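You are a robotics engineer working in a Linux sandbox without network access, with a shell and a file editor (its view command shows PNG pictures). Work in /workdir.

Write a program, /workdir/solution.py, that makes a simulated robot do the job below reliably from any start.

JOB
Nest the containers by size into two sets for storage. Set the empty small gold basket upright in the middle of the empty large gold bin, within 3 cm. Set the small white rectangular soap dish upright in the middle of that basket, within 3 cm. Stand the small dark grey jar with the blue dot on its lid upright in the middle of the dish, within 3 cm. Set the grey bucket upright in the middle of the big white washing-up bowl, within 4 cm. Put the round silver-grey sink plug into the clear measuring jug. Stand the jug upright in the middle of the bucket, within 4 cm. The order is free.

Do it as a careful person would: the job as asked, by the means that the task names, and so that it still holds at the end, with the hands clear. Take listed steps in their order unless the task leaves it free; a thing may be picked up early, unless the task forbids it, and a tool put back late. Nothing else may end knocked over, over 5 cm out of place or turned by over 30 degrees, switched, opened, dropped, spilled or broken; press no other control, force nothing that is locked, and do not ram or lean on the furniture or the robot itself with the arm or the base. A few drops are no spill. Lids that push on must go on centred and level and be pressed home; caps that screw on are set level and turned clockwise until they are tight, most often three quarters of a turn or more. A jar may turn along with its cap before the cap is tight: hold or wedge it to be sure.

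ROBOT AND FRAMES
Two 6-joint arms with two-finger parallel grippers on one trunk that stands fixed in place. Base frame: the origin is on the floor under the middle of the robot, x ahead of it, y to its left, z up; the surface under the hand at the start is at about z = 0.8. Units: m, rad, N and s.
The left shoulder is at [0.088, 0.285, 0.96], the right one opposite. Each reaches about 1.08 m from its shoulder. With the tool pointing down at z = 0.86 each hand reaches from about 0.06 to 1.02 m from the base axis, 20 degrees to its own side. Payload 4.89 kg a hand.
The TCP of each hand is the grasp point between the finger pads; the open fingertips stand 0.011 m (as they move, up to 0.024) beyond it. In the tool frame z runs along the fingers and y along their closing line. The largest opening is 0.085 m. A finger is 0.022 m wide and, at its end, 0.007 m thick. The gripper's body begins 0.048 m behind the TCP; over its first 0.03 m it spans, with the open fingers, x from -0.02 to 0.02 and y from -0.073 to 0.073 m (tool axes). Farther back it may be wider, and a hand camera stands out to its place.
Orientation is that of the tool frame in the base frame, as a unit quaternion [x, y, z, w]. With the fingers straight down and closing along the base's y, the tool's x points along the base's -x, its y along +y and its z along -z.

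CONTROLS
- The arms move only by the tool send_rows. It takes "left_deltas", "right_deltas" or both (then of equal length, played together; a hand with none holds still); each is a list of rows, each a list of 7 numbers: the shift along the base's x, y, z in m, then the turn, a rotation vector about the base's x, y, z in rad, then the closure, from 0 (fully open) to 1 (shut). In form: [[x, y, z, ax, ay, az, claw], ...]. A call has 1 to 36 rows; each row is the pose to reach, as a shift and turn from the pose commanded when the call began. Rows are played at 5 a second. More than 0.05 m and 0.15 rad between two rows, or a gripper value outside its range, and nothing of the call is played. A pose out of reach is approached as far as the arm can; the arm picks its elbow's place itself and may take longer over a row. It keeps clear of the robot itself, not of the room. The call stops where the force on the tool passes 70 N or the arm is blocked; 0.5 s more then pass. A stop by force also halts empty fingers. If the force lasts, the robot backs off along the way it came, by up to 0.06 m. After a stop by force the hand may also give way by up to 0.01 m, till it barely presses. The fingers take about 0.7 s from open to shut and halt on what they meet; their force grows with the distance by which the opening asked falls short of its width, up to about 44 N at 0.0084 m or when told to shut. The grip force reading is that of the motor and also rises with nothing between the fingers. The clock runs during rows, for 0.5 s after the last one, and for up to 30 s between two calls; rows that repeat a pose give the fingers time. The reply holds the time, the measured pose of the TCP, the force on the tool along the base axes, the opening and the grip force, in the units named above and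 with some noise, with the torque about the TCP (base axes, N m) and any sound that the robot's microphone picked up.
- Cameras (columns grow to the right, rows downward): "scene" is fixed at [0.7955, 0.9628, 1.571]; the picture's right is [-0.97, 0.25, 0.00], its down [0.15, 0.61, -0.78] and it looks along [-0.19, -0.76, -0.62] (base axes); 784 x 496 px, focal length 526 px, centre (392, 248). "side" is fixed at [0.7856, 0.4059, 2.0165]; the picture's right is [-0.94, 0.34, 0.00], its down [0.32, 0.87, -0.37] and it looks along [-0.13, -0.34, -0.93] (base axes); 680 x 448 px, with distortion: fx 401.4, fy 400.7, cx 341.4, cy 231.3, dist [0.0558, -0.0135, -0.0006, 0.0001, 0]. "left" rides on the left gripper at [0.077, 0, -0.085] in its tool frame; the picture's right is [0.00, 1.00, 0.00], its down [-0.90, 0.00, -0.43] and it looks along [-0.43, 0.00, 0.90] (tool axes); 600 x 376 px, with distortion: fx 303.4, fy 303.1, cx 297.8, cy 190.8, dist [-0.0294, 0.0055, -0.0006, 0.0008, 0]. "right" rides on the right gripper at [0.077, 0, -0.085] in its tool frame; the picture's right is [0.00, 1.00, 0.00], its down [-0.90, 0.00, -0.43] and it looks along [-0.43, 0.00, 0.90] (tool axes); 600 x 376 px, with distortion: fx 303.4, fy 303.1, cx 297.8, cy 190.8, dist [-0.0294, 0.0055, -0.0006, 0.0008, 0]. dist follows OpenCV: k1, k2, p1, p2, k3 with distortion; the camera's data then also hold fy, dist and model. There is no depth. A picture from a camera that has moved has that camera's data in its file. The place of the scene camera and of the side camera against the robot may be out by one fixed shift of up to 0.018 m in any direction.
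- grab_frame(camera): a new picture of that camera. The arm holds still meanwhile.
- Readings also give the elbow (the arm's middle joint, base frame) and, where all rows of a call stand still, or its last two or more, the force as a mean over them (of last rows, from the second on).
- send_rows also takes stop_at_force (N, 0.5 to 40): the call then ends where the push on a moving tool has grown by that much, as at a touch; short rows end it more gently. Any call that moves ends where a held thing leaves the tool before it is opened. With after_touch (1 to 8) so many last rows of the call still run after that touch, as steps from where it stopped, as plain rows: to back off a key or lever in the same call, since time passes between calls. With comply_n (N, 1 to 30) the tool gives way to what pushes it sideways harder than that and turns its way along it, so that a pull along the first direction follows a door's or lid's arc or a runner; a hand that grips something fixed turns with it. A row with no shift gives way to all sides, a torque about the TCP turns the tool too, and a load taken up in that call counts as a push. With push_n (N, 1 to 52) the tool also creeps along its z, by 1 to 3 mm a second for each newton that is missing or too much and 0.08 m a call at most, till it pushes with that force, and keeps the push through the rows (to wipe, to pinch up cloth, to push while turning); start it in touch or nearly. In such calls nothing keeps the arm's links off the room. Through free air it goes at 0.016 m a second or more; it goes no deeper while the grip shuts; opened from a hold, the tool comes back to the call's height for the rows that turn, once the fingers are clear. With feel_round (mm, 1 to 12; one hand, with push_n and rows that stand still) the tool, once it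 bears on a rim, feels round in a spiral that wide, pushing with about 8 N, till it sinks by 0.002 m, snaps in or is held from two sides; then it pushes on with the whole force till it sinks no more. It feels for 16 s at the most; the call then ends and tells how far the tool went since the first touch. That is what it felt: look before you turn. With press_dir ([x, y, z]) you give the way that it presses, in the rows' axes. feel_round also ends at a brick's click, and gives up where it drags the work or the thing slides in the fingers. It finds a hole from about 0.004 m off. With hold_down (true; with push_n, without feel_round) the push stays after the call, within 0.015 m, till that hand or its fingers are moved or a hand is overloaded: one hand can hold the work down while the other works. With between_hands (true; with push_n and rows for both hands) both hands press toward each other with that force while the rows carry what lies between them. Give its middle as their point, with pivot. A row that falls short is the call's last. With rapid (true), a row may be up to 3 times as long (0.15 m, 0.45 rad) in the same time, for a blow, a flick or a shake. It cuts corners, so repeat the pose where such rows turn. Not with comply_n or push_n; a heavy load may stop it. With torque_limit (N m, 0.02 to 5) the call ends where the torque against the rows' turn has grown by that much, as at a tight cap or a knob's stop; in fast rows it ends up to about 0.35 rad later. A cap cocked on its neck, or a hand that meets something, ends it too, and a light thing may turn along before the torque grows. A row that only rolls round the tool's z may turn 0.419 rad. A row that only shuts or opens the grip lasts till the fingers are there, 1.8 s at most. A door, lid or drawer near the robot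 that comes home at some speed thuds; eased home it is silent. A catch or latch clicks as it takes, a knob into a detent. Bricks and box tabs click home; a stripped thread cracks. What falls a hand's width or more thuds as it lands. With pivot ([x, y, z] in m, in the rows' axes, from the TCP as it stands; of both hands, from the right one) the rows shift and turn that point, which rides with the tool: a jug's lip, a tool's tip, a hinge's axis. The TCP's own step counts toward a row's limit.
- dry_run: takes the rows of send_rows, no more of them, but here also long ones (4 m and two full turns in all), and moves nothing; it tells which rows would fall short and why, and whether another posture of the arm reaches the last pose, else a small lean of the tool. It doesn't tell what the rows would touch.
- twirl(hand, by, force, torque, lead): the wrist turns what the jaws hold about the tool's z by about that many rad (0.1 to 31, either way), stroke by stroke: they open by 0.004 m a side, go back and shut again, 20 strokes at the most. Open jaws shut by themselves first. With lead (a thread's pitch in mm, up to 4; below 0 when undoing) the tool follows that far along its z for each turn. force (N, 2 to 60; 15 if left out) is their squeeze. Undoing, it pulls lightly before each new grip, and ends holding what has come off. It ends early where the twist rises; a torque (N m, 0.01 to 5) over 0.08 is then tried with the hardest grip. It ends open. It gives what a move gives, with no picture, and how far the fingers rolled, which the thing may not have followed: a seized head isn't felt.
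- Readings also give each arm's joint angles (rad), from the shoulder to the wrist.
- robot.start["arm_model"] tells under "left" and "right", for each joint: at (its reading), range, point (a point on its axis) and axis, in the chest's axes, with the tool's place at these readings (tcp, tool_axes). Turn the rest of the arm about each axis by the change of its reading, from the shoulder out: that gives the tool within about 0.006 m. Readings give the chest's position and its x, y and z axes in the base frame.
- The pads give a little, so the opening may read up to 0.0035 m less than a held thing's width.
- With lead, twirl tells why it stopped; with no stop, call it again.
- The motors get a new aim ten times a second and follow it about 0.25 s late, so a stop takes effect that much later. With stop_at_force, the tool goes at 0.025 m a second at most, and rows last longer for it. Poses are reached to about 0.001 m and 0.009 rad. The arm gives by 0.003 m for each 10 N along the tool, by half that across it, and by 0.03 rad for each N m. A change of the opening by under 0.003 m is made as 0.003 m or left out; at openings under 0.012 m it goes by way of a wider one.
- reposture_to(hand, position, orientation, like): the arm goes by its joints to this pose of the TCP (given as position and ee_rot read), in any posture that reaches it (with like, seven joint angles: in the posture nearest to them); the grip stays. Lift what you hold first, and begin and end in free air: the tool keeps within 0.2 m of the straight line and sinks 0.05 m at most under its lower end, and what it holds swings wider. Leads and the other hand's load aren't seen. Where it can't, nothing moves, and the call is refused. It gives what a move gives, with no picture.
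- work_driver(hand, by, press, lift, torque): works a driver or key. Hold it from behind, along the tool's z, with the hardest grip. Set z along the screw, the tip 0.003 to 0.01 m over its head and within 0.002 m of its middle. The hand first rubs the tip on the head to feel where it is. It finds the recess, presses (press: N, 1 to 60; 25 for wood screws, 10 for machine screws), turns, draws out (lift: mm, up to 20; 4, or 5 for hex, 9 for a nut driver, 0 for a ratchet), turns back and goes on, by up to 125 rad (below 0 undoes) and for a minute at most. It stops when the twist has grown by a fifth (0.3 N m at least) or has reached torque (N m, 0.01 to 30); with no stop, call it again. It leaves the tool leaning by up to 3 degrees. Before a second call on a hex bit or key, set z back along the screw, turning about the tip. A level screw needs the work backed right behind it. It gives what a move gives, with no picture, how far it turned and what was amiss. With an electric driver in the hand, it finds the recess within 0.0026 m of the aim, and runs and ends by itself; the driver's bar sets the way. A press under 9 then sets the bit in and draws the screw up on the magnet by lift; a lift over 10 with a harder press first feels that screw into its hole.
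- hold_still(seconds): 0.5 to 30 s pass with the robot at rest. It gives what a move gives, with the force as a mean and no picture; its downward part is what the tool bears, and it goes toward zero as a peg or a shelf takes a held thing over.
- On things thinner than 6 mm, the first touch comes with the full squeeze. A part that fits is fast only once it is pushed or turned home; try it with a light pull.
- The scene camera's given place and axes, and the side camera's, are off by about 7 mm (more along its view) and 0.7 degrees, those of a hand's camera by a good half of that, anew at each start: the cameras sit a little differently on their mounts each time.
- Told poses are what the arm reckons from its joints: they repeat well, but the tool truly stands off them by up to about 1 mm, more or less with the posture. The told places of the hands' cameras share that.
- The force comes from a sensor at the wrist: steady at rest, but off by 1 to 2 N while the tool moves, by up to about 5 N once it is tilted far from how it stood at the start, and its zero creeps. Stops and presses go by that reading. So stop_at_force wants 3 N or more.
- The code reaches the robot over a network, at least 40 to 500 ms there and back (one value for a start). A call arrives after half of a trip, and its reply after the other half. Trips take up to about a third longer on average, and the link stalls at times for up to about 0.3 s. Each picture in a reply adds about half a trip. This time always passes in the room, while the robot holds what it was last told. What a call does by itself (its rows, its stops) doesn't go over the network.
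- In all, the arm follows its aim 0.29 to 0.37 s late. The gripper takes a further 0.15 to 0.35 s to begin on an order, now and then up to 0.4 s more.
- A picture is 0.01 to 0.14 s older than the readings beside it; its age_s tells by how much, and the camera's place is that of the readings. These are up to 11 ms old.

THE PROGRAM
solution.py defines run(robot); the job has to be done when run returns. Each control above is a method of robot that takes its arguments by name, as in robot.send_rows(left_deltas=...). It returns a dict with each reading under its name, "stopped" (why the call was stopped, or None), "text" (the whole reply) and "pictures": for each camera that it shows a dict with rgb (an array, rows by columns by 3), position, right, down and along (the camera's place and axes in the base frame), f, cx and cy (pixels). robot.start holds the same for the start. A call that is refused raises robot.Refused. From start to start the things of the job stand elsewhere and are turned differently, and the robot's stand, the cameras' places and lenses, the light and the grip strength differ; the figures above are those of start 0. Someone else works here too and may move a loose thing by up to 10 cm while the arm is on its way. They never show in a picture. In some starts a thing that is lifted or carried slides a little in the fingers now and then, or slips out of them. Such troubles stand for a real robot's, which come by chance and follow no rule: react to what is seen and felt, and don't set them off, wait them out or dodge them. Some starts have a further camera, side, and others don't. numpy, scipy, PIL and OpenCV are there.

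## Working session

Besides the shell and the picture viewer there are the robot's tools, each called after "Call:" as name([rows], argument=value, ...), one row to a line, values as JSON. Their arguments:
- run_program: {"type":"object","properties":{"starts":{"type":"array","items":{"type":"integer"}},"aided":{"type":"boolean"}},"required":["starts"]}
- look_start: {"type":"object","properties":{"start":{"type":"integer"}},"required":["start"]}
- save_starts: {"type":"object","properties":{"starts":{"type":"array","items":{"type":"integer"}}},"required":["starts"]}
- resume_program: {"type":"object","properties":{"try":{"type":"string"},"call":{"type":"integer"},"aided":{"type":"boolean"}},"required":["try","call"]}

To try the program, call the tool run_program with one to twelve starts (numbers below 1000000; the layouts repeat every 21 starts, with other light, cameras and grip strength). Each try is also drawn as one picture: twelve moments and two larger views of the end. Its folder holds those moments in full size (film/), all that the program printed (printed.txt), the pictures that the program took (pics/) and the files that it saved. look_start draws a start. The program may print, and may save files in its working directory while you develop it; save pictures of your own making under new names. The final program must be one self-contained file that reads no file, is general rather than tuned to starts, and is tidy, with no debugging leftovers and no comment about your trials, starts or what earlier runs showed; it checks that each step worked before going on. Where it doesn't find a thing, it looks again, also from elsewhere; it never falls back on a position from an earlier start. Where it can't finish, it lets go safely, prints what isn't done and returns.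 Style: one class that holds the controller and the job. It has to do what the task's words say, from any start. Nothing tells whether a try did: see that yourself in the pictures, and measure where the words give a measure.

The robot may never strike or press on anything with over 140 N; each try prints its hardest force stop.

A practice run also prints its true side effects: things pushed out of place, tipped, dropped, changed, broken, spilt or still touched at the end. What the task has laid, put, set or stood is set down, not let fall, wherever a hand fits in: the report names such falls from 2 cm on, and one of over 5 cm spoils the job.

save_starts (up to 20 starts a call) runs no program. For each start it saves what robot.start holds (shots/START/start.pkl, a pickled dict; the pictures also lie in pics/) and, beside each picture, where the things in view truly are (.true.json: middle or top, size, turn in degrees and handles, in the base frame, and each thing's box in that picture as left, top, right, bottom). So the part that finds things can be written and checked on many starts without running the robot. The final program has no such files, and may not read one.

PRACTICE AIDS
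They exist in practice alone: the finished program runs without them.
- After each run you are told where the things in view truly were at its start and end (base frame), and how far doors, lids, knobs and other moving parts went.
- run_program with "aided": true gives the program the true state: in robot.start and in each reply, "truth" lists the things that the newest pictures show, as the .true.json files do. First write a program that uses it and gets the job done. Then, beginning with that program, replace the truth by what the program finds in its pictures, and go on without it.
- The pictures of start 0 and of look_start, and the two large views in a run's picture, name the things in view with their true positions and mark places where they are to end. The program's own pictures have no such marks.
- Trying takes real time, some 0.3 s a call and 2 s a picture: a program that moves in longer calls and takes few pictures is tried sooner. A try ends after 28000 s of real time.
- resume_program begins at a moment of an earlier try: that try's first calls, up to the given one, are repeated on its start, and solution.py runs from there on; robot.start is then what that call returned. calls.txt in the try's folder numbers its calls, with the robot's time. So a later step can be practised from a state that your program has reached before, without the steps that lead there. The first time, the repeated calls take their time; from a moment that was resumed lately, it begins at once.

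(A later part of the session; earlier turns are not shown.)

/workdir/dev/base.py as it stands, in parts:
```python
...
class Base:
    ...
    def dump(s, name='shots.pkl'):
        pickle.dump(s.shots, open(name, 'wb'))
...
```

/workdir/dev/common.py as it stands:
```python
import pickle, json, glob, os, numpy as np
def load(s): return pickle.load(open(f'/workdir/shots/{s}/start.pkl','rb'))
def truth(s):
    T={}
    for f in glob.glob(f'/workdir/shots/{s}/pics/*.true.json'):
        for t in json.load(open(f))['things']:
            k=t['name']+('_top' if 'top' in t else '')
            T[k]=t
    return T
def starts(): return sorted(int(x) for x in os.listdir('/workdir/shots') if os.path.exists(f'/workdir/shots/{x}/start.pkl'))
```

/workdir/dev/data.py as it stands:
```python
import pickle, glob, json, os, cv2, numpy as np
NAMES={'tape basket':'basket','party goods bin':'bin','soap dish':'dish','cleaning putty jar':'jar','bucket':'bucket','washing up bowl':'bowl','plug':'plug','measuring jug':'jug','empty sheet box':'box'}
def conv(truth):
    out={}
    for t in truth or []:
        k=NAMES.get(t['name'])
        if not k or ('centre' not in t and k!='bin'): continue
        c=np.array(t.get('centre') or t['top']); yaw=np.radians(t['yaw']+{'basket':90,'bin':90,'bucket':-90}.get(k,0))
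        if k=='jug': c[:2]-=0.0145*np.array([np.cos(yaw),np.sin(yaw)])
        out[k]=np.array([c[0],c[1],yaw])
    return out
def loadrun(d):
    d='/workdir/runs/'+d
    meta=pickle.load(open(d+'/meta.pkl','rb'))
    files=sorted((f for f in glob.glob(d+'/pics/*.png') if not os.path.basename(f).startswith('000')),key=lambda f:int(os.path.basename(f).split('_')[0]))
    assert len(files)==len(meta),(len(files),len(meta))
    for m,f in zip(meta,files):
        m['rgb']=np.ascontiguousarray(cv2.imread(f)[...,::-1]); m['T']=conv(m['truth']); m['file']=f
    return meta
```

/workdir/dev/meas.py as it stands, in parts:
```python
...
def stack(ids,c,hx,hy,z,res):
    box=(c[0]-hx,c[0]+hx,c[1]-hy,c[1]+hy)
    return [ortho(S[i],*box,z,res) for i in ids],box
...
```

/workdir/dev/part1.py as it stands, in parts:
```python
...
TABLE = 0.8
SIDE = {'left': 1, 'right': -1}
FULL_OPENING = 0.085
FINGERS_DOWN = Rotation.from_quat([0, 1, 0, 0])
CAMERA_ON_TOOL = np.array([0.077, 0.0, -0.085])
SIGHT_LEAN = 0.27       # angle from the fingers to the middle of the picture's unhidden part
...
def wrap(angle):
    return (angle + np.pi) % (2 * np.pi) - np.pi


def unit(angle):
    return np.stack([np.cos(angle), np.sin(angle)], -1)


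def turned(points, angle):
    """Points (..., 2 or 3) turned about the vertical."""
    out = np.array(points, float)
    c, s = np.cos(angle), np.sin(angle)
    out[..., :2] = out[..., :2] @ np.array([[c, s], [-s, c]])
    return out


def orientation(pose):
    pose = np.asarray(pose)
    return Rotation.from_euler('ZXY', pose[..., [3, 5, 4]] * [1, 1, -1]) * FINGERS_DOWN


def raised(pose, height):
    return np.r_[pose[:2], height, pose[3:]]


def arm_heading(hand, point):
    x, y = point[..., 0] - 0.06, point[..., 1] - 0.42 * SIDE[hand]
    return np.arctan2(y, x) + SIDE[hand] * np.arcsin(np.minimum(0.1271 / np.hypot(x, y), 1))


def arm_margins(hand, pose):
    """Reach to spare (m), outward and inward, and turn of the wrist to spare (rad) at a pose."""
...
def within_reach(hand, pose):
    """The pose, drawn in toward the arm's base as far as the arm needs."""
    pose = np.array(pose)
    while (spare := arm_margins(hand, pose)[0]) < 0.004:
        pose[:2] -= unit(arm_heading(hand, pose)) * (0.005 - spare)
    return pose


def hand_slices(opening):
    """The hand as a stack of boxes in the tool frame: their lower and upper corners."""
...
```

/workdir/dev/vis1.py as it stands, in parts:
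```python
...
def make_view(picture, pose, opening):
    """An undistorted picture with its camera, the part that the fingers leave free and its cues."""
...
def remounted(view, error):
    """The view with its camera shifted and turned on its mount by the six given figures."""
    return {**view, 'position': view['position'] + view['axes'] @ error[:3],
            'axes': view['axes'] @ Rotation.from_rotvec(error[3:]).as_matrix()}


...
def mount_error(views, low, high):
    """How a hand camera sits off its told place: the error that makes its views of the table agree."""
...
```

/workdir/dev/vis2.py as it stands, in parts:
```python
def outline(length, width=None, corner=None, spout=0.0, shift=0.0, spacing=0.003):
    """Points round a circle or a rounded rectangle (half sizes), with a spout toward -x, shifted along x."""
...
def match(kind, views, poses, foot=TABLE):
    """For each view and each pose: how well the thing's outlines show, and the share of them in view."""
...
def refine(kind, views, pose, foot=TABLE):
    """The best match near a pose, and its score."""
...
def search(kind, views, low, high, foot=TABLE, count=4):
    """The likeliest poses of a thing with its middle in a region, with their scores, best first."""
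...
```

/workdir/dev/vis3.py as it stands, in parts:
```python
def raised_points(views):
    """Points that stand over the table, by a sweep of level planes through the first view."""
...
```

View /workdir/view/m1.png

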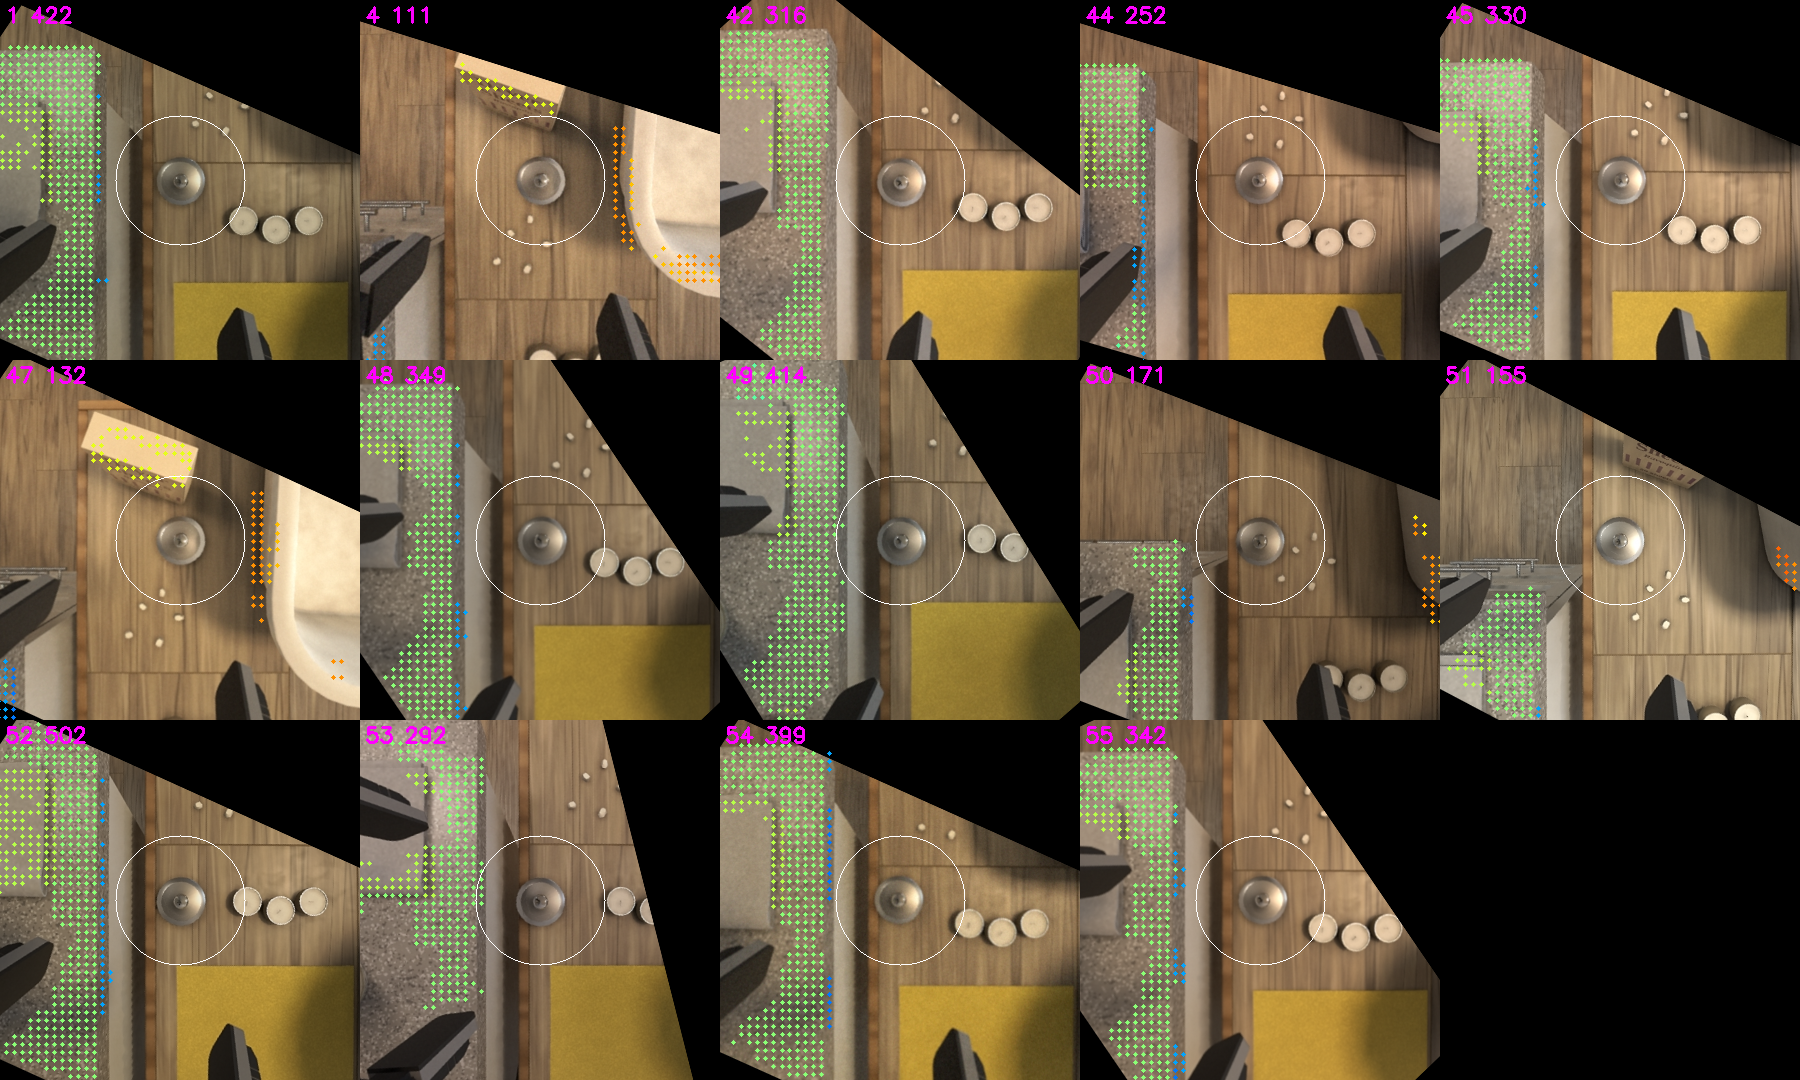

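```bash
cd /workdir/dev; cat > job.py <<'E'


# Smallest first. walls: (outline at the top, its share at the foot, height); floor: height of the
# floor inside; eye: height to look from.
THINGS = {
    'jar': dict(hand='left', eye=1.25, floor=0, walls=[(outline(0.029), 1, 0.075)]),
    'plug': dict(hand='right', eye=1.27, floor=0, walls=[(outline(0.034), 1, 0.027)]),
    'dish': dict(hand='left', eye=1.25, floor=0.005, walls=[(outline(0.063, 0.043, 0.012), 1, 0.02)]),
    'jug': dict(hand='right', eye=1.25, floor=0.007,
                walls=[(outline(0.06, spout=0.012), 1, 0.145), (outline(0.02, 0.011, 0.011, shift=0.082), 1, 0.132)]),
    'basket': dict(hand='left', eye=1.25, floor=0.003,
                   walls=[(outline(0.118, 0.089, 0.02), 0.885, 0.118), (outline(0.1225, 0.093, 0.025), 1, 0.118)]),
    'bucket': dict(hand='right', eye=1.38, floor=0.004, walls=[(outline(0.129), 0.735, 0.265), (outline(0.15), 1, 0.265)]),
    'bin': dict(hand='left', eye=1.32, floor=0.003,
                walls=[(outline(0.16, 0.137, 0.025), 0.885, 0.158), (outline(0.166, 0.141, 0.03), 1, 0.158)]),
    'bowl': dict(hand='right', eye=1.34, floor=0.004,
                 walls=[(outline(0.161, 0.141, 0.063), 0.85, 0.15), (outline(0.18, 0.16, 0.08), 1, 0.15)])}

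# The steps in their order. within: offset that counts as in the middle; openings: of the hand to
# take and to let go; widths: of a good hold; touch: force that ends the set-down; aside: shift of
# the thing away from the hand's side, to make room for the knuckles; sag: angle by which the thing
# droops in the hold; yaws: of the hand against the container, in degrees.
ANY_YAW = range(0, 360, 15)
STEPS = {
    'dish': dict(into='basket', within=0.018, openings=(0.03, 0.02), widths=(0.002, 0.012), touch=5, aside=0.004, sag=0, yaws=(90, 270)),
    'jar': dict(into='dish', within=0.02, openings=(0.085, 0.082), widths=(0.048, 0.07), touch=4.5, aside=0, sag=0, yaws=ANY_YAW),
    'plug': dict(into='jug', within=0.035, openings=(0.04, 0.029), widths=(0.012, 0.025), touch=4, aside=0, sag=0, yaws=(90, 270)),
    'bucket': dict(into='bowl', within=0.028, openings=(0.06, 0.045), widths=(0.002, 0.016), touch=7.5, aside=0, sag=0, yaws=ANY_YAW),
    'jug': dict(into='bucket', within=0.027, openings=(0.035, 0.018), widths=(0.002, 0.012), touch=6, aside=0.016, sag=0, yaws=ANY_YAW),
    'basket': dict(into='bin', within=0.024, openings=(0.04, 0.022), widths=(0.002, 0.014), touch=7.5, aside=0.012, sag=0.19,
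                   yaws=(-8, 0, 8, 172, 180, 188))}

# Views that cover the table: the spot to look at, the camera's height and slant, and the hand's yaw.
SURVEY = {
    'right': [((0.65, -0.45), 1.32, (0, 0), -1.6), ((0.52, -0.3), 1.38, (0, 0), 0), ((0.88, -0.22), 1.38, (-0.45, -0.1), 0.3),
              ((0.62, 0.0), 1.32, (0, -0.15), 1.6), ((0.85, -0.22), 1.36, (0, 0), 3.0)],
    'left': [((0.6, 0.25), 1.32, (0, 0), 1.4), ((0.45, 0.4), 1.38, (0, 0), 0), ((0.88, 0.2), 1.36, (-0.45, 0.1), -0.2),
             ((0.88, 0.22), 1.34, (0, 0), -2.8), ((0.5, 0.15), 1.32, (0, 0.2), -1.6)]}
WORK_AREA = (0.22, -0.72), (1.15, 0.68)
FOUND = 0.55            # least score of a thing that is there


def grasps(kind):
    """Ways to hold a thing: a cost, and the hand's pose in the thing's frame."""
    if kind in ('jar', 'plug'):
        yield from ((0, np.array([0, 0, 0.04, yaw, 0, 0])) for yaw in np.radians(ANY_YAW))
        return
    # A wall is pinched: cost, the wall's bearing and distance, shift along it, height, lean and roll.
    pinches = {
        'dish': [(20 * abs(along), 90, 0.0405, along, 0.033, -0.14, 0) for along in (0, -0.02, 0.02)],
        'basket': [(10 * along - 3 * lean, 90, 0.089, along, 0.107, lean, 0) for along in (0, 0.02) for lean in (-0.44, -0.54, -0.66)],
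        'jug': [(bearing / 150, bearing, 0.0585, 0, 0.136, lean, 0.07) for bearing in (40, 60, 90) for lean in (-0.17, -0.27)],
        # The bucket is held on the half that its bail leaves free.
        'bucket': [(abs(bearing - 125) / 100 + abs(lean), bearing, 0.129 + abs(lean) / 300, 0, 0.235 + abs(lean) / 60, lean,
                    0.15 + 0.22 * abs(lean)) for bearing in (107, 125, 143) for lean in (0, 0.3, 0.45, 0.6, -0.3, -0.6)]}
    for cost, bearing, distance, along, height, lean, roll in pinches[kind]:
        for normal in np.radians([bearing, -bearing]):
            for sense in (1, -1):
                yaw = normal + sense * np.pi / 2
                yield cost, np.r_[distance * unit(normal) + along * unit(yaw), height, yaw, lean, sense * roll]


def backed_off(pose):
    """The pose from which the fingers go straight in to the given one."""
    return np.r_[pose[:3] - orientation(pose).apply([0, 0, 0.075]), pose[3:]]


def columns(points):
    """The points, and more under each of them down to the table."""
    stacked = np.concatenate([points - [0, 0, drop] for drop in np.arange(0, 0.3, 0.015)])
    return stacked[stacked[:, 2] > TABLE]


def clearance(pose, opening, points):
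    """The distance from the hand to the nearest of the points, up to 0.05."""
    local = orientation(pose).inv().apply(points - pose[:3])
    local = local[np.all(np.abs(local - [0.026, 0, -0.113]) < [0.13, 0.125, 0.19], 1), None]
    low, high = hand_slices(opening)
    return np.linalg.norm(np.maximum(np.maximum(low - local, local - high), 0), axis=2).min(initial=0.05)


class Nester:
    """Controls the two arms and does the job."""

    def __init__(self, robot):
        self.robot = robot
        self.reading = robot.start
        self.pose = {hand: self.measured(hand) for hand in SIDE}
        self.opening = dict.fromkeys(SIDE, FULL_OPENING)
        self.mount = {}
        self.things = {}
        self.clutter = [np.zeros((0, 3))] * 2
        self.views = []
        self.hand = 'left'

    # Moving

    def measured(self, hand):
        turn = Rotation.from_quat(self.reading[hand + '_ee_rot']) * FINGERS_DOWN.inv()
        yaw, roll, pitch = turn.as_euler('ZXY')
        return np.r_[self.reading[hand + '_position'], yaw, -pitch, roll]

    def play(self, poses, **options):
        """Sends the working hand through the poses. Tells whether it came to the last one."""
        hand = self.hand
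        for first in range(0, len(poses), 36):
            part, start = np.array(poses[first:first + 36]), self.pose[hand]
            turns = (orientation(part) * orientation(start).inv()).as_rotvec()
            rows = np.c_[part[:, :3] - start[:3], turns, np.full(len(part), 1 - self.opening[hand] / FULL_OPENING)]
            self.reading = self.robot.send_rows(**{hand + '_deltas': rows.tolist()}, **options)
            now = self.measured(hand)
            miss = np.linalg.norm(now[:3] - part[-1, :3]) + 0.1 * (orientation(now) * orientation(part[-1]).inv()).magnitude()
            if self.reading['stopped'] or miss > 0.012:
                self.pose[hand] = now
                return False
            self.pose[hand] = part[-1]
        return True

    def move(self, *goals, step=0.042, **options):
        """Moves in straight lines with a soft start and end, turning the way that the wrist allows."""
        hand = self.hand
        corners = np.array([self.pose[hand], *(within_reach(hand, goal) for goal in goals)])
        corners[:, 3] = wrap(corners[:, 3] - arm_heading(hand, corners))
        dense = np.concatenate([corners[:1]] + [np.linspace(a, b, 41)[1:] for a, b in zip(corners, corners[1:])])
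        dense[:, 3] += arm_heading(hand, dense)
        dense[1:] = [within_reach(hand, pose) for pose in dense[1:]]
        change = np.diff(dense, axis=0)
        effort = np.maximum(np.linalg.norm(change[:, :3], axis=1), 0.34 * np.linalg.norm(change[:, 3:], axis=1)) / step
        along = np.r_[0, np.cumsum(effort + 1e-9)]
        count = int(np.ceil(along[-1])) + 2
        pace = np.minimum(np.minimum(np.arange(count) + 1, count - np.arange(count)), 3)
        marks = np.cumsum(pace) / pace.sum() * along[-1]
        return self.play(np.stack([np.interp(marks, along, column) for column in dense.T], 1), **options)

    def travel(self, goal):
        """Takes the empty hand to a pose, over whatever stands on the way."""
        now = self.pose[self.hand]
        height = max(self.highest(now, goal, 0.15) + 0.08, 1.04)
        return self.move(raised(now, max(height, now[2])), raised(goal, max(height, goal[2])), goal)

    def set_opening(self, opening):
        self.opening[self.hand] = opening
        self.play([self.pose[self.hand]] * 2)

    def park(self):
        self.travel(np.array([0.42, 0.55 * SIDE[self.hand], 1.25, 0, 0, 0]))

    def use(self, hand):
        if hand != self.hand:
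            self.park()
            self.hand = hand

    # What is known of the table

    def encloses(self, container, kind):
        order = list(THINGS)
        if not THINGS[container]['floor'] or order.index(container) <= order.index(kind):
            return False
        x, y, yaw = self.things[container]
        rim = turned(THINGS[container]['walls'][0][0], yaw) + [x, y]
        return cv2.pointPolygonTest(rim.astype(np.float32), tuple(self.things[kind][:2]), False) > 0

    def foot(self, kind):
        return TABLE + sum(THINGS[other]['floor'] for other in self.things if self.encloses(other, kind))

    def load(self, kind):
        """The thing and all that stands in it."""
        return [other for other in self.things if other == kind or self.encloses(kind, other)]

    def obstacles(self, leave_out=()):
        points = [columns(cloud) for cloud in self.clutter]
        for kind, (x, y, yaw) in self.things.items():
            foot = self.foot(kind)
            for rim, taper, height in THINGS[kind]['walls'] if kind not in leave_out else ():
                for share in np.linspace(0, 1, int(height / 0.015) + 2):
                    ring = turned(rim[::2], yaw) * (taper + (1 - taper) * share) + [x, y]
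                    points.append(np.c_[ring, np.full(len(ring), foot + height * share)])
        return np.concatenate(points)

    def highest(self, start, end, radius, leave_out=()):
        """The top of whatever stands within a radius of a way."""
        points, way = self.obstacles(leave_out), end[:2] - start[:2]
        share = np.clip((points[:, :2] - start[:2]) @ way / (way @ way + 1e-9), 0, 1)
        near = np.linalg.norm(points[:, :2] - start[:2] - np.outer(share, way), axis=1) < radius
        return points[near, 2].max(initial=TABLE)

    def offset(self, kind):
        """How far a thing stands from the middle of its container."""
        return np.linalg.norm(self.things[kind][:2] - self.things[STEPS[kind]['into']][:2])

    # Looking

    def snap(self):
        hand = self.hand
        picture = self.robot.grab_frame(camera=hand)['pictures'][hand]
        view = make_view(picture, self.measured(hand), max(self.reading[hand + '_width'], 0))
        return remounted(view, self.mount.get(hand, np.zeros(6)))

    def view_pose(self, target, height, slant, yaw=None):
        """A pose from which the camera has the target in the middle of its view, or the nearest in reach."""
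        hand, now = self.hand, self.pose[self.hand]
        camera = np.r_[target[:2] + np.multiply(slant, height - target[2]), height]
        wish = wrap(now[3] - arm_heading(hand, now) if yaw is None else yaw - arm_heading(hand, camera))
        for _ in range(40):
            sight = (target - camera) / np.linalg.norm(target - camera)
            for wrist in sorted(np.r_[wish, np.arange(-2.8, 2.81, 0.2)], key=lambda angle: abs(angle - wish)):
                heading = wrist + arm_heading(hand, camera)
                ahead, left, up = turned(sight, -heading)
                pose = np.array([0, 0, 0, heading, np.arcsin(ahead) - SIGHT_LEAN, np.arctan2(left, -up)])
                pose[:3] = camera - orientation(pose).apply(CAMERA_ON_TOOL)
                if min(arm_margins(hand, pose)) > 0.01:
                    return pose
            camera[:2] += 0.05 * ([0.55, 0.3 * SIDE[hand]] - camera[:2])
        return now

    def survey(self, kinds, shift=(0, 0)):
        """Looks the whole table over for these things. The first time, it also calibrates the cameras."""
        views = []
        for hand, stops in SURVEY.items():
            self.use(hand)
            own = []
            for spot, height, slant, yaw in stops:
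                self.travel(self.view_pose(np.r_[np.add(spot, shift), TABLE], height, slant, yaw))
                own.append(self.snap())
            if hand not in self.mount:
                self.mount[hand] = mount_error(own, *WORK_AREA)
                own = [remounted(view, self.mount[hand]) for view in own]
            views += own
        for kind in kinds:
            pose, score = search(kind, views, *WORK_AREA)[0]
            if score > FOUND - 0.1:
                self.things[kind] = pose

    def locate(self, kind, views):
        """Finds a thing near its last place. Tells whether the views agree on it, down to the last one."""
        pose, foot = self.things[kind], self.foot(kind)
        if match(kind, views, [pose], foot)[1].mean() < 0.4:
            return False
        found, score = refine(kind, views, pose, foot)
        if score < 0.8:
            found, score = search(kind, views, pose[:2] - 0.14, pose[:2] + 0.14, foot, 3)[0]
        if score < FOUND:
            return False
        self.things[kind] = found
        if self.foot(kind) != foot:
            self.things[kind] = refine(kind, views, found, self.foot(kind))[0]
        last, seen = match(kind, views[-1:], [self.things[kind]], self.foot(kind))
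        return last.item() > 0.5 * score * seen.item()

    def look(self, kind):
        """Finds a thing afresh, with its container if it stands in it and what else is round it."""
        wanted = [kind]
        for attempt in range(4):
            if attempt >= 2:
                self.survey(wanted, unit(2.0 * attempt) * 0.06)
            if kind not in self.things:
                continue
            self.use(THINGS[kind]['hand'])
            target = np.r_[self.things[kind][:2], TABLE + THINGS[kind]['walls'][0][2] / 2]
            eye = max(THINGS[other]['eye'] for other in self.things if other == kind or self.encloses(other, kind))
            back = arm_heading(self.hand, target) + np.pi + 0.4 * attempt
            self.views = []
            for slant in (0, 0), 0.25 * unit(back + 0.8), 0.25 * unit(back - 0.8):
                self.travel(self.view_pose(target, eye, slant))
                self.views.append(self.snap())
            seen = [other for other in reversed(THINGS) if other in self.things and self.locate(other, self.views)]
            into = STEPS.get(kind, {}).get('into')
            wanted = [other for other in (kind, into) if other not in seen
                      and (other == kind or other in self.things and self.offset(kind) < 0.06)]
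            if not wanted:
                self.note_clutter()
                return True
        return False

    def note_clutter(self):
        """Keeps, of the last two looks, the raised points that belong to none of the job's things."""
        points = raised_points(self.views)
        for kind, (x, y, yaw) in self.things.items():
            for rim, _, _ in THINGS[kind]['walls']:
                rim = (turned(rim, yaw) + [x, y]).astype(np.float32)
                points = points[np.array([cv2.pointPolygonTest(rim, tuple(point[:2]), True) < -0.02 for point in points], bool)]
        self.clutter = [self.clutter[1], points]

    def glance(self, kind):
        """Checks in one picture from where the hand is that a thing still stands where it did."""
        view, pose, foot = self.snap(), self.things[kind], self.foot(kind)
        near, near_score = refine(kind, [view], pose, foot)
        far, far_score = search(kind, [view], pose[:2] - 0.12, pose[:2] + 0.12, foot, 3)[0]
        return near, near_score, far, far_score

    # Planning

    def hand_pose(self, kind, grasp):
        x, y, yaw = self.things[kind]
        return np.r_[turned(grasp[:3], yaw) + [x, y, self.foot(kind)], grasp[3] + yaw, grasp[4:]]

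    def strain(self, pose, opening, obstacles):
        """A cost for a pose near the arm's limits or near obstacles; endless out of reach."""
        outward, inward, wrist = arm_margins(self.hand, pose)
        if min(outward - 0.004, inward, wrist) < 0:
            return np.inf
        crowding = max(1 - clearance(pose, opening, obstacles) / 0.025, 0)
        return 20 * max(0.025 - outward, 0) + max(0.2 - wrist, 0) + 2 * crowding ** 2 + 8 * crowding ** 12

    def landing(self, kind, grasp):
        """The best pose for the hand to set the thing down from, with its cost."""
        step = STEPS[kind]
        into = step['into']
        x, y, yaw = self.things[into]
        floor = self.foot(into) + THINGS[into]['floor']
        obstacles = self.obstacles(self.load(kind) + ['jug'] * (kind == 'plug'))
        grip = grasp[:2] * (1 - step['aside'] / max(np.linalg.norm(grasp[:2]), 0.01))
        start = self.hand_pose(kind, grasp)
        options = []
        for heading in yaw + np.radians(step['yaws']):
            pose = np.r_[turned(grip, heading - grasp[3]) + [x, y], floor + grasp[2], heading, grasp[4:]]
            if kind == 'plug':
                # The knuckles do not fit into the jug; they come deepest along its spout.
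                pose[:3] += np.r_[-0.004 * unit(yaw), 0.04]
            turn = wrap(heading - arm_heading(self.hand, pose)) - wrap(start[3] - arm_heading(self.hand, start))
            options.append((self.strain(pose, step['openings'][1], obstacles) + 0.08 * abs(turn), pose))
        return min(options, key=lambda option: option[0])

    def choose_grasp(self, kind, failed):
        """The best grasp for both ends of the way, shunning hand poses that met something."""
        obstacles, options = self.obstacles([kind]), []
        for cost, grasp in grasps(kind):
            pose = self.hand_pose(kind, grasp)
            cost += self.strain(pose, STEPS[kind]['openings'][0], obstacles)
            cost += 0.02 * abs(wrap(pose[3] - arm_heading(self.hand, pose)))
            cost += sum(np.linalg.norm(pose[:3] - other[:3]) < 0.015 and abs(wrap(pose[3] - other[3])) < 0.5 for other in failed)
            options.append((cost, grasp))
        best_cost, best = np.inf, None
        for cost, grasp in sorted(options, key=lambda option: option[0]):
            if cost >= best_cost:
                break
            cost += self.landing(kind, grasp)[0]
            if cost < best_cost:
                best_cost, best = cost, grasp
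        return best

    # Handling

    def holds(self, kind):
        least, most = STEPS[kind]['widths']
        return least < self.reading[self.hand + '_width'] < most

    def follow(self, kind, grasp, load):
        """Takes the thing, and its load with it, to stand where the hand has brought it."""
        hand, before = self.pose[self.hand], self.things[kind]
        yaw = hand[3] - grasp[3]
        middle = hand[:2] - turned(grasp[:2], yaw)
        for other in load:
            pose = self.things[other]
            self.things[other] = np.r_[middle + turned(pose[:2] - before[:2], yaw - before[2]), pose[2] + yaw - before[2]]

    def let_go(self, opening):
        self.set_opening(opening)
        self.move(backed_off(self.pose[self.hand]), step=0.015)

    def take(self, kind, grasp, failed):
        """Shuts the fingers on the thing. Tells whether they hold it."""
        opening = STEPS[kind]['openings'][0]
        self.set_opening(opening)
        if not self.travel(backed_off(self.hand_pose(kind, grasp))):
            return False
        near, near_score, far, far_score = self.glance(kind)
        if near_score < 0.3 or far_score > near_score + 0.25:
            return False
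        self.things[kind] = refine(kind, self.views, self.things[kind], self.foot(kind))[0] if kind == 'bucket' else near
        pose = self.hand_pose(kind, grasp)
        if self.move(backed_off(pose), pose, step=0.005, stop_at_force=5):
            self.set_opening(0)
            self.glance(kind)
            if self.holds(kind):
                return True
        failed.append(pose)
        self.let_go(opening)
        return False

    def bring(self, kind, grasp, goal, load):
        """Carries the thing over whatever is on the way to above the goal."""
        now = self.pose[self.hand]
        middles = [pose[:2] - turned(grasp[:2], pose[3] - grasp[3]) for pose in (now, goal)]
        radius = max(np.linalg.norm(rim, axis=1).max() for rim, _, _ in THINGS[kind]['walls'])
        height = max(self.highest(*middles, radius + 0.03, load), TABLE + 0.12) + 0.03 + grasp[2]
        roll = grasp[5] - STEPS[kind]['sag'] * np.sign(turned(grasp[:2], -grasp[3])[1])
        start, end = (np.r_[pose[:2], height, pose[3:5], roll] for pose in (now, goal))
        return (self.move(raised(start, min(now[2] + 0.03, height)), step=0.008) and self.holds(kind)
                and self.move(start, step=0.02) and self.holds(kind) and self.move(end, step=0.024) and self.holds(kind))

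    def lower(self, kind, goal):
        """Lowers the thing till it touches. Tells whether that was at about the goal's height."""
        touch = STEPS[kind]['touch']
        if self.move(raised(goal, goal[2] + 0.03), step=0.005, stop_at_force=touch):
            self.move(raised(goal, goal[2] - 0.006), step=0.0022, stop_at_force=touch)
        return self.pose[self.hand][2] < goal[2] + 0.025

    def transfer(self, kind, grasp, failed):
        """One try at taking a thing to its container."""
        step, load = STEPS[kind], self.load(kind)
        if not self.take(kind, grasp, failed):
            return
        home = self.pose[self.hand]
        for _ in range(3):
            goal = self.landing(kind, grasp)[1]
            if not self.bring(kind, grasp, goal, load):
                break
            near, near_score, far, far_score = self.glance(step['into'])
            if far_score > max(near_score + 0.25, 0.5):
                self.things[step['into']] = far
            elif self.lower(kind, goal):
                break
        else:
            if self.bring(kind, grasp, home, load):
                self.lower(kind, home)
        self.follow(kind, grasp, load)
        self.let_go(step['openings'][1])

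    # The job

    def nest(self, kind):
        """Puts one thing into its container. Tells whether it was then seen in its place."""
        if not self.look(STEPS[kind]['into']):
            return False
        failed = []
        for tries_left in range(5, -1, -1):
            if not self.look(kind):
                return False
            if self.offset(kind) < STEPS[kind]['within']:
                return True
            grasp = self.choose_grasp(kind, failed) if tries_left else None
            if grasp is None:
                return False
            self.transfer(kind, grasp, failed)

    def run(self):
        self.survey(THINGS)
        undone = [kind for kind in STEPS if not self.nest(kind)]
        self.park()
        for kind in undone:
            print(f"Not done: the {kind} does not stand in the {STEPS[kind]['into']}.")
E
cat > tail.py <<'E'


def run(robot):
    Nester(robot).run()
E
cat > aid.py <<'E'


import pickle, traceback, time
NAMES={'tape basket':'basket','party goods bin':'bin','soap dish':'dish','cleaning putty jar':'jar','bucket':'bucket','washing up bowl':'bowl','plug':'plug','measuring jug':'jug'}
PERIOD={'jar':0,'plug':0,'jug':2*np.pi,'bucket':2*np.pi}
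class Spy:
    def __init__(s, r): s.r=r; s.start=r.start; s.Refused=r.Refused; s.n=0; s.T={}; s.raw={}; s.meta=[]; s.tag=''
    def __getattr__(s, k):
        def f(**kw):
            s.n+=1; return getattr(s.r,k)(**kw)
        return f
    def grab_frame(s, camera):
        s.n+=1; o=s.r.grab_frame(camera=camera)
        for t in o.get('truth') or []:
            k=NAMES.get(t['name'])
            if not k or ('centre' not in t and k!='bin'): continue
            c=np.array(t.get('centre') or t['top']); yaw=np.radians(t['yaw']+{'basket':90,'bin':90,'bucket':-90}.get(k,0))
            if k=='jug': c[:2]-=0.0145*unit(yaw)
            new=np.r_[c[:2],yaw]
            if k in s.T and np.linalg.norm(new[:2]-s.T[k][:2])>0.015 and k not in s.own.busy: s.own.log('!! MOVED',k,np.round((new-s.T[k])[:2],3),round(np.degrees(wrap(yaw-s.T[k][2]))),s.tag)
            s.T[k]=new; s.raw[k]=t
        m={k:v for k,v in o['pictures'][camera].items() if k!='rgb'}; n=s.own
        m.update(tag=s.tag,cam=camera,truth=o.get('truth'),pose=n.measured(n.hand),opening=max(n.reading[n.hand+'_width'],0),call=s.n,mount=n.mount.get(camera),things={k:v.copy() for k,v in n.things.items()},feet={k:n.foot(k) for k in n.things})
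        s.meta.append(m); return o
class Dev(Nester):
    def __init__(s, robot):
        s.out=open('log.txt','w'); s.busy=(); super().__init__(Spy(robot)); s.robot.own=s
    def log(s,*a): print('[%d %.0f]'%(s.robot.n,s.reading['time_s']),*a,file=s.out,flush=True)
    def err(s,k,p=None):
        t=s.robot.T.get(k); p=s.things.get(k) if p is None else p
        if t is None or p is None: return '-' if p is None else '(%.3f %.3f %.0f)'%(p[0],p[1],np.degrees(p[2]))
        per=PERIOD.get(k,np.pi); a=0 if not per else np.degrees((p[2]-t[2]+per/2)%per-per/2)
        return '(%.0f %.0f %.0f°)'%(*(p[:2]-t[:2])*1000,a)
    def true(s,k):
        t=s.robot.raw.get(k); return t and 'z%.3f tilt%s'%(t.get('foot_top_z',[0])[0],t.get('tilt'))
    def play(s,poses,**o):
        ok=super().play(poses,**o); h=s.hand
        if not ok: s.log('  short',np.round(s.pose[h][:3]-poses[-1][:3],3),'z %.3f'%s.pose[h][2],'w',s.reading[h+'_width'],s.reading[h+'_ft_force'],str(s.reading['stopped'])[:90])
        return ok
    def survey(s,kinds,*a):
        s.robot.tag='survey'; super().survey(kinds,*a); s.log('survey',*[k+s.err(k) for k in kinds])
    def look(s,k):
        s.robot.tag='look '+k; n=len(s.robot.meta); ok=super().look(k); s.busy=()
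        sc=[refine(j,s.views,s.things[j],s.foot(j))[1] for j in s.things if k in s.things and np.linalg.norm(s.things[j][:2]-s.things[k][:2])<0.06]
        s.log('look',k,ok,len(s.robot.meta)-n,s.err(k),np.round(sc,2),'off %.3f'%s.offset(k) if k in STEPS and k in s.things else '',s.true(k)); return ok
    def glance(s,k,*a):
        s.robot.tag='glance '+k+(' held' if s.opening[s.hand]==0 else ''); r=super().glance(k,*a)
        s.log('  '+s.robot.tag,*([s.err(k,r[0]),'%.2f'%r[1],s.err(k,r[2]),'%.2f'%r[3]] if isinstance(r,tuple) else [r,s.err(k)]),'w',s.reading[s.hand+'_width'],*[j+' '+str(s.true(j))+s.err(j,s.carried(j)) for j in s.busy[-1:]]); return r
    def carried(s,k):
        h=s.pose[s.hand]; yaw=h[3]-s.grasp[3]; return np.r_[h[:2]-turned(s.grasp[:2],yaw),yaw]
    def choose_grasp(s,k,f):
        t=time.time(); g=super().choose_grasp(k,f)
        if g is None: s.log('  no grasp'); return g
        p=s.hand_pose(k,g); c,l=s.landing(k,g); s.grasp=g
        s.log('  grasp',np.round(p,2),'clear %.3f'%clearance(p,STEPS[k]['openings'][0],s.obstacles([k])),'land',np.round(l,2),'cost %.2f clear %.3f'%(c,clearance(l,STEPS[k]['openings'][1],s.obstacles(s.load(k)))),'%.1fs'%(time.time()-t)); return g
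    def take(s,k,*a):
        ok=super().take(k,*a)
        if ok: s.busy=s.load(k)
        else: s.log('  take failed',s.reading[s.hand+'_width'])
        return ok
    def bring(s,k,*a):
        ok=super().bring(k,*a); h=s.hand; s.log('  bring',ok,'z %.3f'%s.pose[h][2],'w',s.reading[h+'_width'],s.reading[h+'_ft_force'],s.reading[h+'_moment']); return ok
    def lower(s,k,goal,*a):
        ok=super().lower(k,goal,*a); s.log('  lower',ok,'dz %.4f'%(s.pose[s.hand][2]-goal[2])); return ok
def run(robot):
    d=Dev(robot)
    try: d.run()
    except Exception: d.log(traceback.format_exc()); print('CRASH')
    pickle.dump(d.robot.meta,open('meta.pkl','wb'))
E
cat > build.sh <<'E'
cd /workdir/dev; cat part1.py vis1.py vis2.py vis3.py job.py > core.py; cat core.py ${1:-aid}.py > ../solution.py; python -m py_compile ../solution.py
E
sh build.sh
cat > tp.py <<'E'
exec(open('core.py').read())
from data import conv
import common, json, glob, time
np.set_printoptions(suppress=True,linewidth=200)
class R: pass
for s in common.starts()[:20]:
    R.start=common.load(s); n=Nester(R); T={}
    for q in (s,s+21):
        for f in glob.glob(f'../shots/{q}/pics/*.true.json'): T.update(conv(json.load(open(f))['things']))
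    T.pop('box',None); n.things=T; out=[]; t=time.time()
    for k in STEPS:
        n.hand=THINGS[k]['hand']; g=n.choose_grasp(k,[])
        if g is None: out.append(k+' NONE'); continue
        p=n.hand_pose(k,g); c,l=n.landing(k,g); load=n.load(k)
        out.append('%s y%.1f>%.1f l%.2f c%.0f/%.0f r%.0f'%(k[:3],wrap(p[3]),wrap(l[3]),p[4],1000*clearance(p,STEPS[k]['openings'][0],n.obstacles([k])),1000*clearance(l,STEPS[k]['openings'][1],n.obstacles(load)),1000*min(arm_margins(n.hand,p)[0],arm_margins(n.hand,l)[0]))+(' b%.0f'%np.degrees(np.arctan2(g[1],g[0])) if k in('jug','bucket') else ''))
        n.pose[n.hand]=l; n.follow(k,g,load)
    print(s,' | '.join(out),'%.0fs'%(time.time()-t))
E
python tp.py
```

```text
0 dis y-1.6>-1.6 l-0.14 c50/14 r460 | jar y-0.5>0.0 l0.00 c50/15 r405 | plu y0.8>1.6 l0.00 c50/0 r75 | buc y0.3>0.2 l0.60 c50/50 r37 b107 | jug y-2.3>-2.7 l-0.27 c50/0 r115 b-40 | bas y0.0>-3.0 l-0.66 c32/0 r20 3s
1 dis y-1.6>-1.6 l-0.14 c48/14 r375 | jar y1.6>1.8 l0.00 c14/13 r413 | plu y0.7>1.7 l0.00 c50/0 r201 | buc y0.3>0.0 l0.30 c50/50 r26 b107 | jug y1.0>0.5 l-0.17 c50/0 r114 b-40 | bas y0.0>-3.0 l-0.44 c31/5 r64 3s
2 dis y-1.6>-1.6 l-0.14 c32/14 r456 | jar y-0.5>0.0 l0.00 c30/15 r389 | plu y-2.3>-1.6 l0.00 c50/0 r108 | buc y0.9>1.2 l0.00 c50/50 r16 b-125 | jug y0.9>0.5 l-0.17 c34/0 r32 b-40 | basket NONE 3s
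3 dis y-1.6>-1.6 l-0.14 c50/14 r370 | jar y-0.5>0.0 l0.00 c50/15 r369 | plu y-2.2>-1.5 l0.00 c50/0 r166 | buc y0.3>0.1 l0.60 c50/50 r46 b107 | jug y0.9>0.6 l-0.17 c50/0 r134 b-40 | bas y0.0>-3.0 l-0.44 c31/5 r16 4s
4 dis y-1.6>-1.6 l-0.14 c50/14 r459 | jar y-0.5>0.0 l0.00 c29/15 r389 | plu y1.4>1.7 l0.00 c15/0 r142 | buc y0.3>0.2 l0.60 c50/50 r43 b107 | jug y1.0>0.7 l-0.17 c50/0 r63 b-40 | basket NONE 3s
5 dis y-1.6>-1.6 l-0.14 c50/14 r389 | jar y0.0>0.0 l0.00 c26/15 r413 | plu y1.4>1.6 l0.00 c18/0 r177 | buc y0.3>0.2 l0.30 c50/50 r26 b107 | jug y0.9>0.4 l-0.17 c50/0 r99 b-40 | bas y0.0>-3.0 l-0.44 c32/5 r64 4s
6 dis y-1.6>-1.6 l-0.14 c27/14 r342 | jar y1.6>1.8 l0.00 c16/13 r369 | plu y-2.4>-1.6 l0.00 c50/0 r139 | buc y-0.9>-1.0 l0.00 c50/50 r105 b125 | jug y0.9>0.5 l-0.27 c25/0 r35 b-40 | bas y0.0>-3.0 l-0.44 c32/5 r16 2s
7 dis y-1.6>-1.6 l-0.14 c50/14 r443 | jar y-0.5>0.0 l0.00 c29/15 r413 | plu y-2.5>-1.6 l0.00 c50/0 r180 | buc y0.3>0.2 l0.30 c50/50 r26 b107 | jug y0.8>0.5 l-0.17 c50/0 r135 b-40 | bas y0.0>-3.0 l-0.44 c31/5 r64 3s
8 dis y1.6>1.6 l-0.14 c42/14 r561 | jar y-1.3>0.0 l0.00 c5/15 r452 | plu y-2.7>-1.6 l0.00 c50/0 r110 | buc y0.3>0.1 l0.45 c50/50 r51 b107 | jug y0.9>0.6 l-0.17 c40/0 r40 b-40 | bas y0.0>-3.0 l-0.44 c31/0 r30 2s
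9 dis y-1.6>-1.6 l-0.14 c48/14 r425 | jar y-0.5>0.0 l0.00 c45/15 r435 | plu y-2.6>-1.6 l0.00 c50/0 r228 | buc y0.3>0.2 l0.30 c50/50 r22 b107 | jug y0.9>0.4 l-0.17 c26/0 r153 b-40 | bas y0.0>-3.0 l-0.44 c31/0 r13 4s
10 dis y-1.6>-1.6 l-0.14 c22/14 r455 | jar y-0.8>0.0 l0.00 c50/15 r456 | plu y-2.6>-1.6 l0.00 c50/0 r214 | buc y0.6>0.5 l0.45 c50/50 r45 b125 | jug y0.9>0.5 l-0.17 c50/0 r138 b-40 | bas y0.0>-3.0 l-0.44 c31/5 r112 3s
11 dis y-1.6>-1.6 l-0.14 c29/14 r377 | jar y-0.5>0.0 l0.00 c50/15 r389 | plu y-2.5>-1.6 l0.00 c50/0 r108 | buc y1.0>1.0 l0.00 c50/50 r40 b-125 | jug y0.9>0.6 l-0.17 c39/0 r32 b-40 | basket NONE 4s
12 dis y-1.6>-1.6 l-0.14 c50/14 r512 | jar y-1.0>0.0 l0.00 c25/15 r413 | plu y-2.7>-1.9 l0.00 c50/0 r218 | buc y0.3>0.2 l0.30 c50/50 r26 b107 | jug y0.6>0.2 l-0.17 c50/0 r146 b-40 | bas y0.0>-3.0 l-0.44 c31/5 r64 3s
13 dis y-1.6>-1.6 l-0.14 c50/14 r482 | jar y-0.5>0.0 l0.00 c38/15 r369 | plu y-2.3>-1.6 l0.00 c50/0 r139 | buc y0.9>1.0 l0.00 c50/50 r55 b-125 | jug y0.9>0.6 l-0.17 c43/0 r59 b-40 | bas y0.0>-3.0 l-0.44 c31/5 r16 4s
14 dis y-1.6>-1.6 l-0.14 c50/14 r399 | jar y-0.5>0.0 l0.00 c50/15 r369 | plu y0.6>1.6 l0.00 c50/0 r139 | buc y0.3>0.2 l0.60 c50/50 r46 b107 | jug y0.9>0.4 l-0.17 c50/0 r59 b-40 | bas y0.0>-3.0 l-0.44 c32/5 r16 3s
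15 dis y-1.6>-1.6 l-0.14 c48/14 r479 | jar y-0.5>0.0 l0.00 c50/15 r435 | plu y-2.5>-1.6 l0.00 c50/0 r144 | buc y0.3>0.3 l0.30 c50/50 r22 b107 | jug y0.9>0.5 l-0.17 c39/0 r71 b-40 | bas y0.0>-3.0 l-0.44 c32/0 r14 4s
16 dis y-1.6>-1.6 l-0.14 c43/14 r410 | jar y-0.5>0.0 l0.00 c28/15 r413 | plu y-2.6>-1.6 l0.00 c50/0 r181 | buc y0.3>0.3 l0.30 c50/50 r26 b107 | jug y0.8>0.5 l-0.17 c50/0 r127 b-40 | bas y0.0>-3.0 l-0.44 c32/5 r64 3s
17 dis y-1.6>-1.6 l-0.14 c34/14 r407 | jar y-1.0>0.0 l0.00 c19/15 r413 | plu y0.9>1.7 l0.00 c24/0 r205 | buc y0.3>0.2 l0.30 c50/50 r26 b107 | jug y1.0>0.6 l-0.17 c50/0 r122 b-40 | bas y0.0>-3.0 l-0.44 c32/5 r64 3s
19 dis y-1.6>-1.6 l-0.14 c27/14 r570 | jar y1.6>-3.1 l0.00 c25/15 r452 | plu y-2.7>-1.6 l0.00 c26/0 r110 | buc y0.3>0.2 l0.45 c50/50 r51 b107 | jug y0.9>0.7 l-0.17 c50/0 r40 b-40 | bas y0.0>-3.0 l-0.44 c31/0 r30 2s
20 dis y-1.6>-1.6 l-0.14 c50/14 r472 | jar y-0.5>0.0 l0.00 c50/15 r413 | plu y0.7>1.6 l0.00 c50/0 r137 | buc y0.3>0.1 l0.30 c50/50 r26 b107 | jug y0.9>0.6 l-0.17 c50/0 r58 b-40 | bas y0.0>-3.0 l-0.44 c31/5 r64 4s
```

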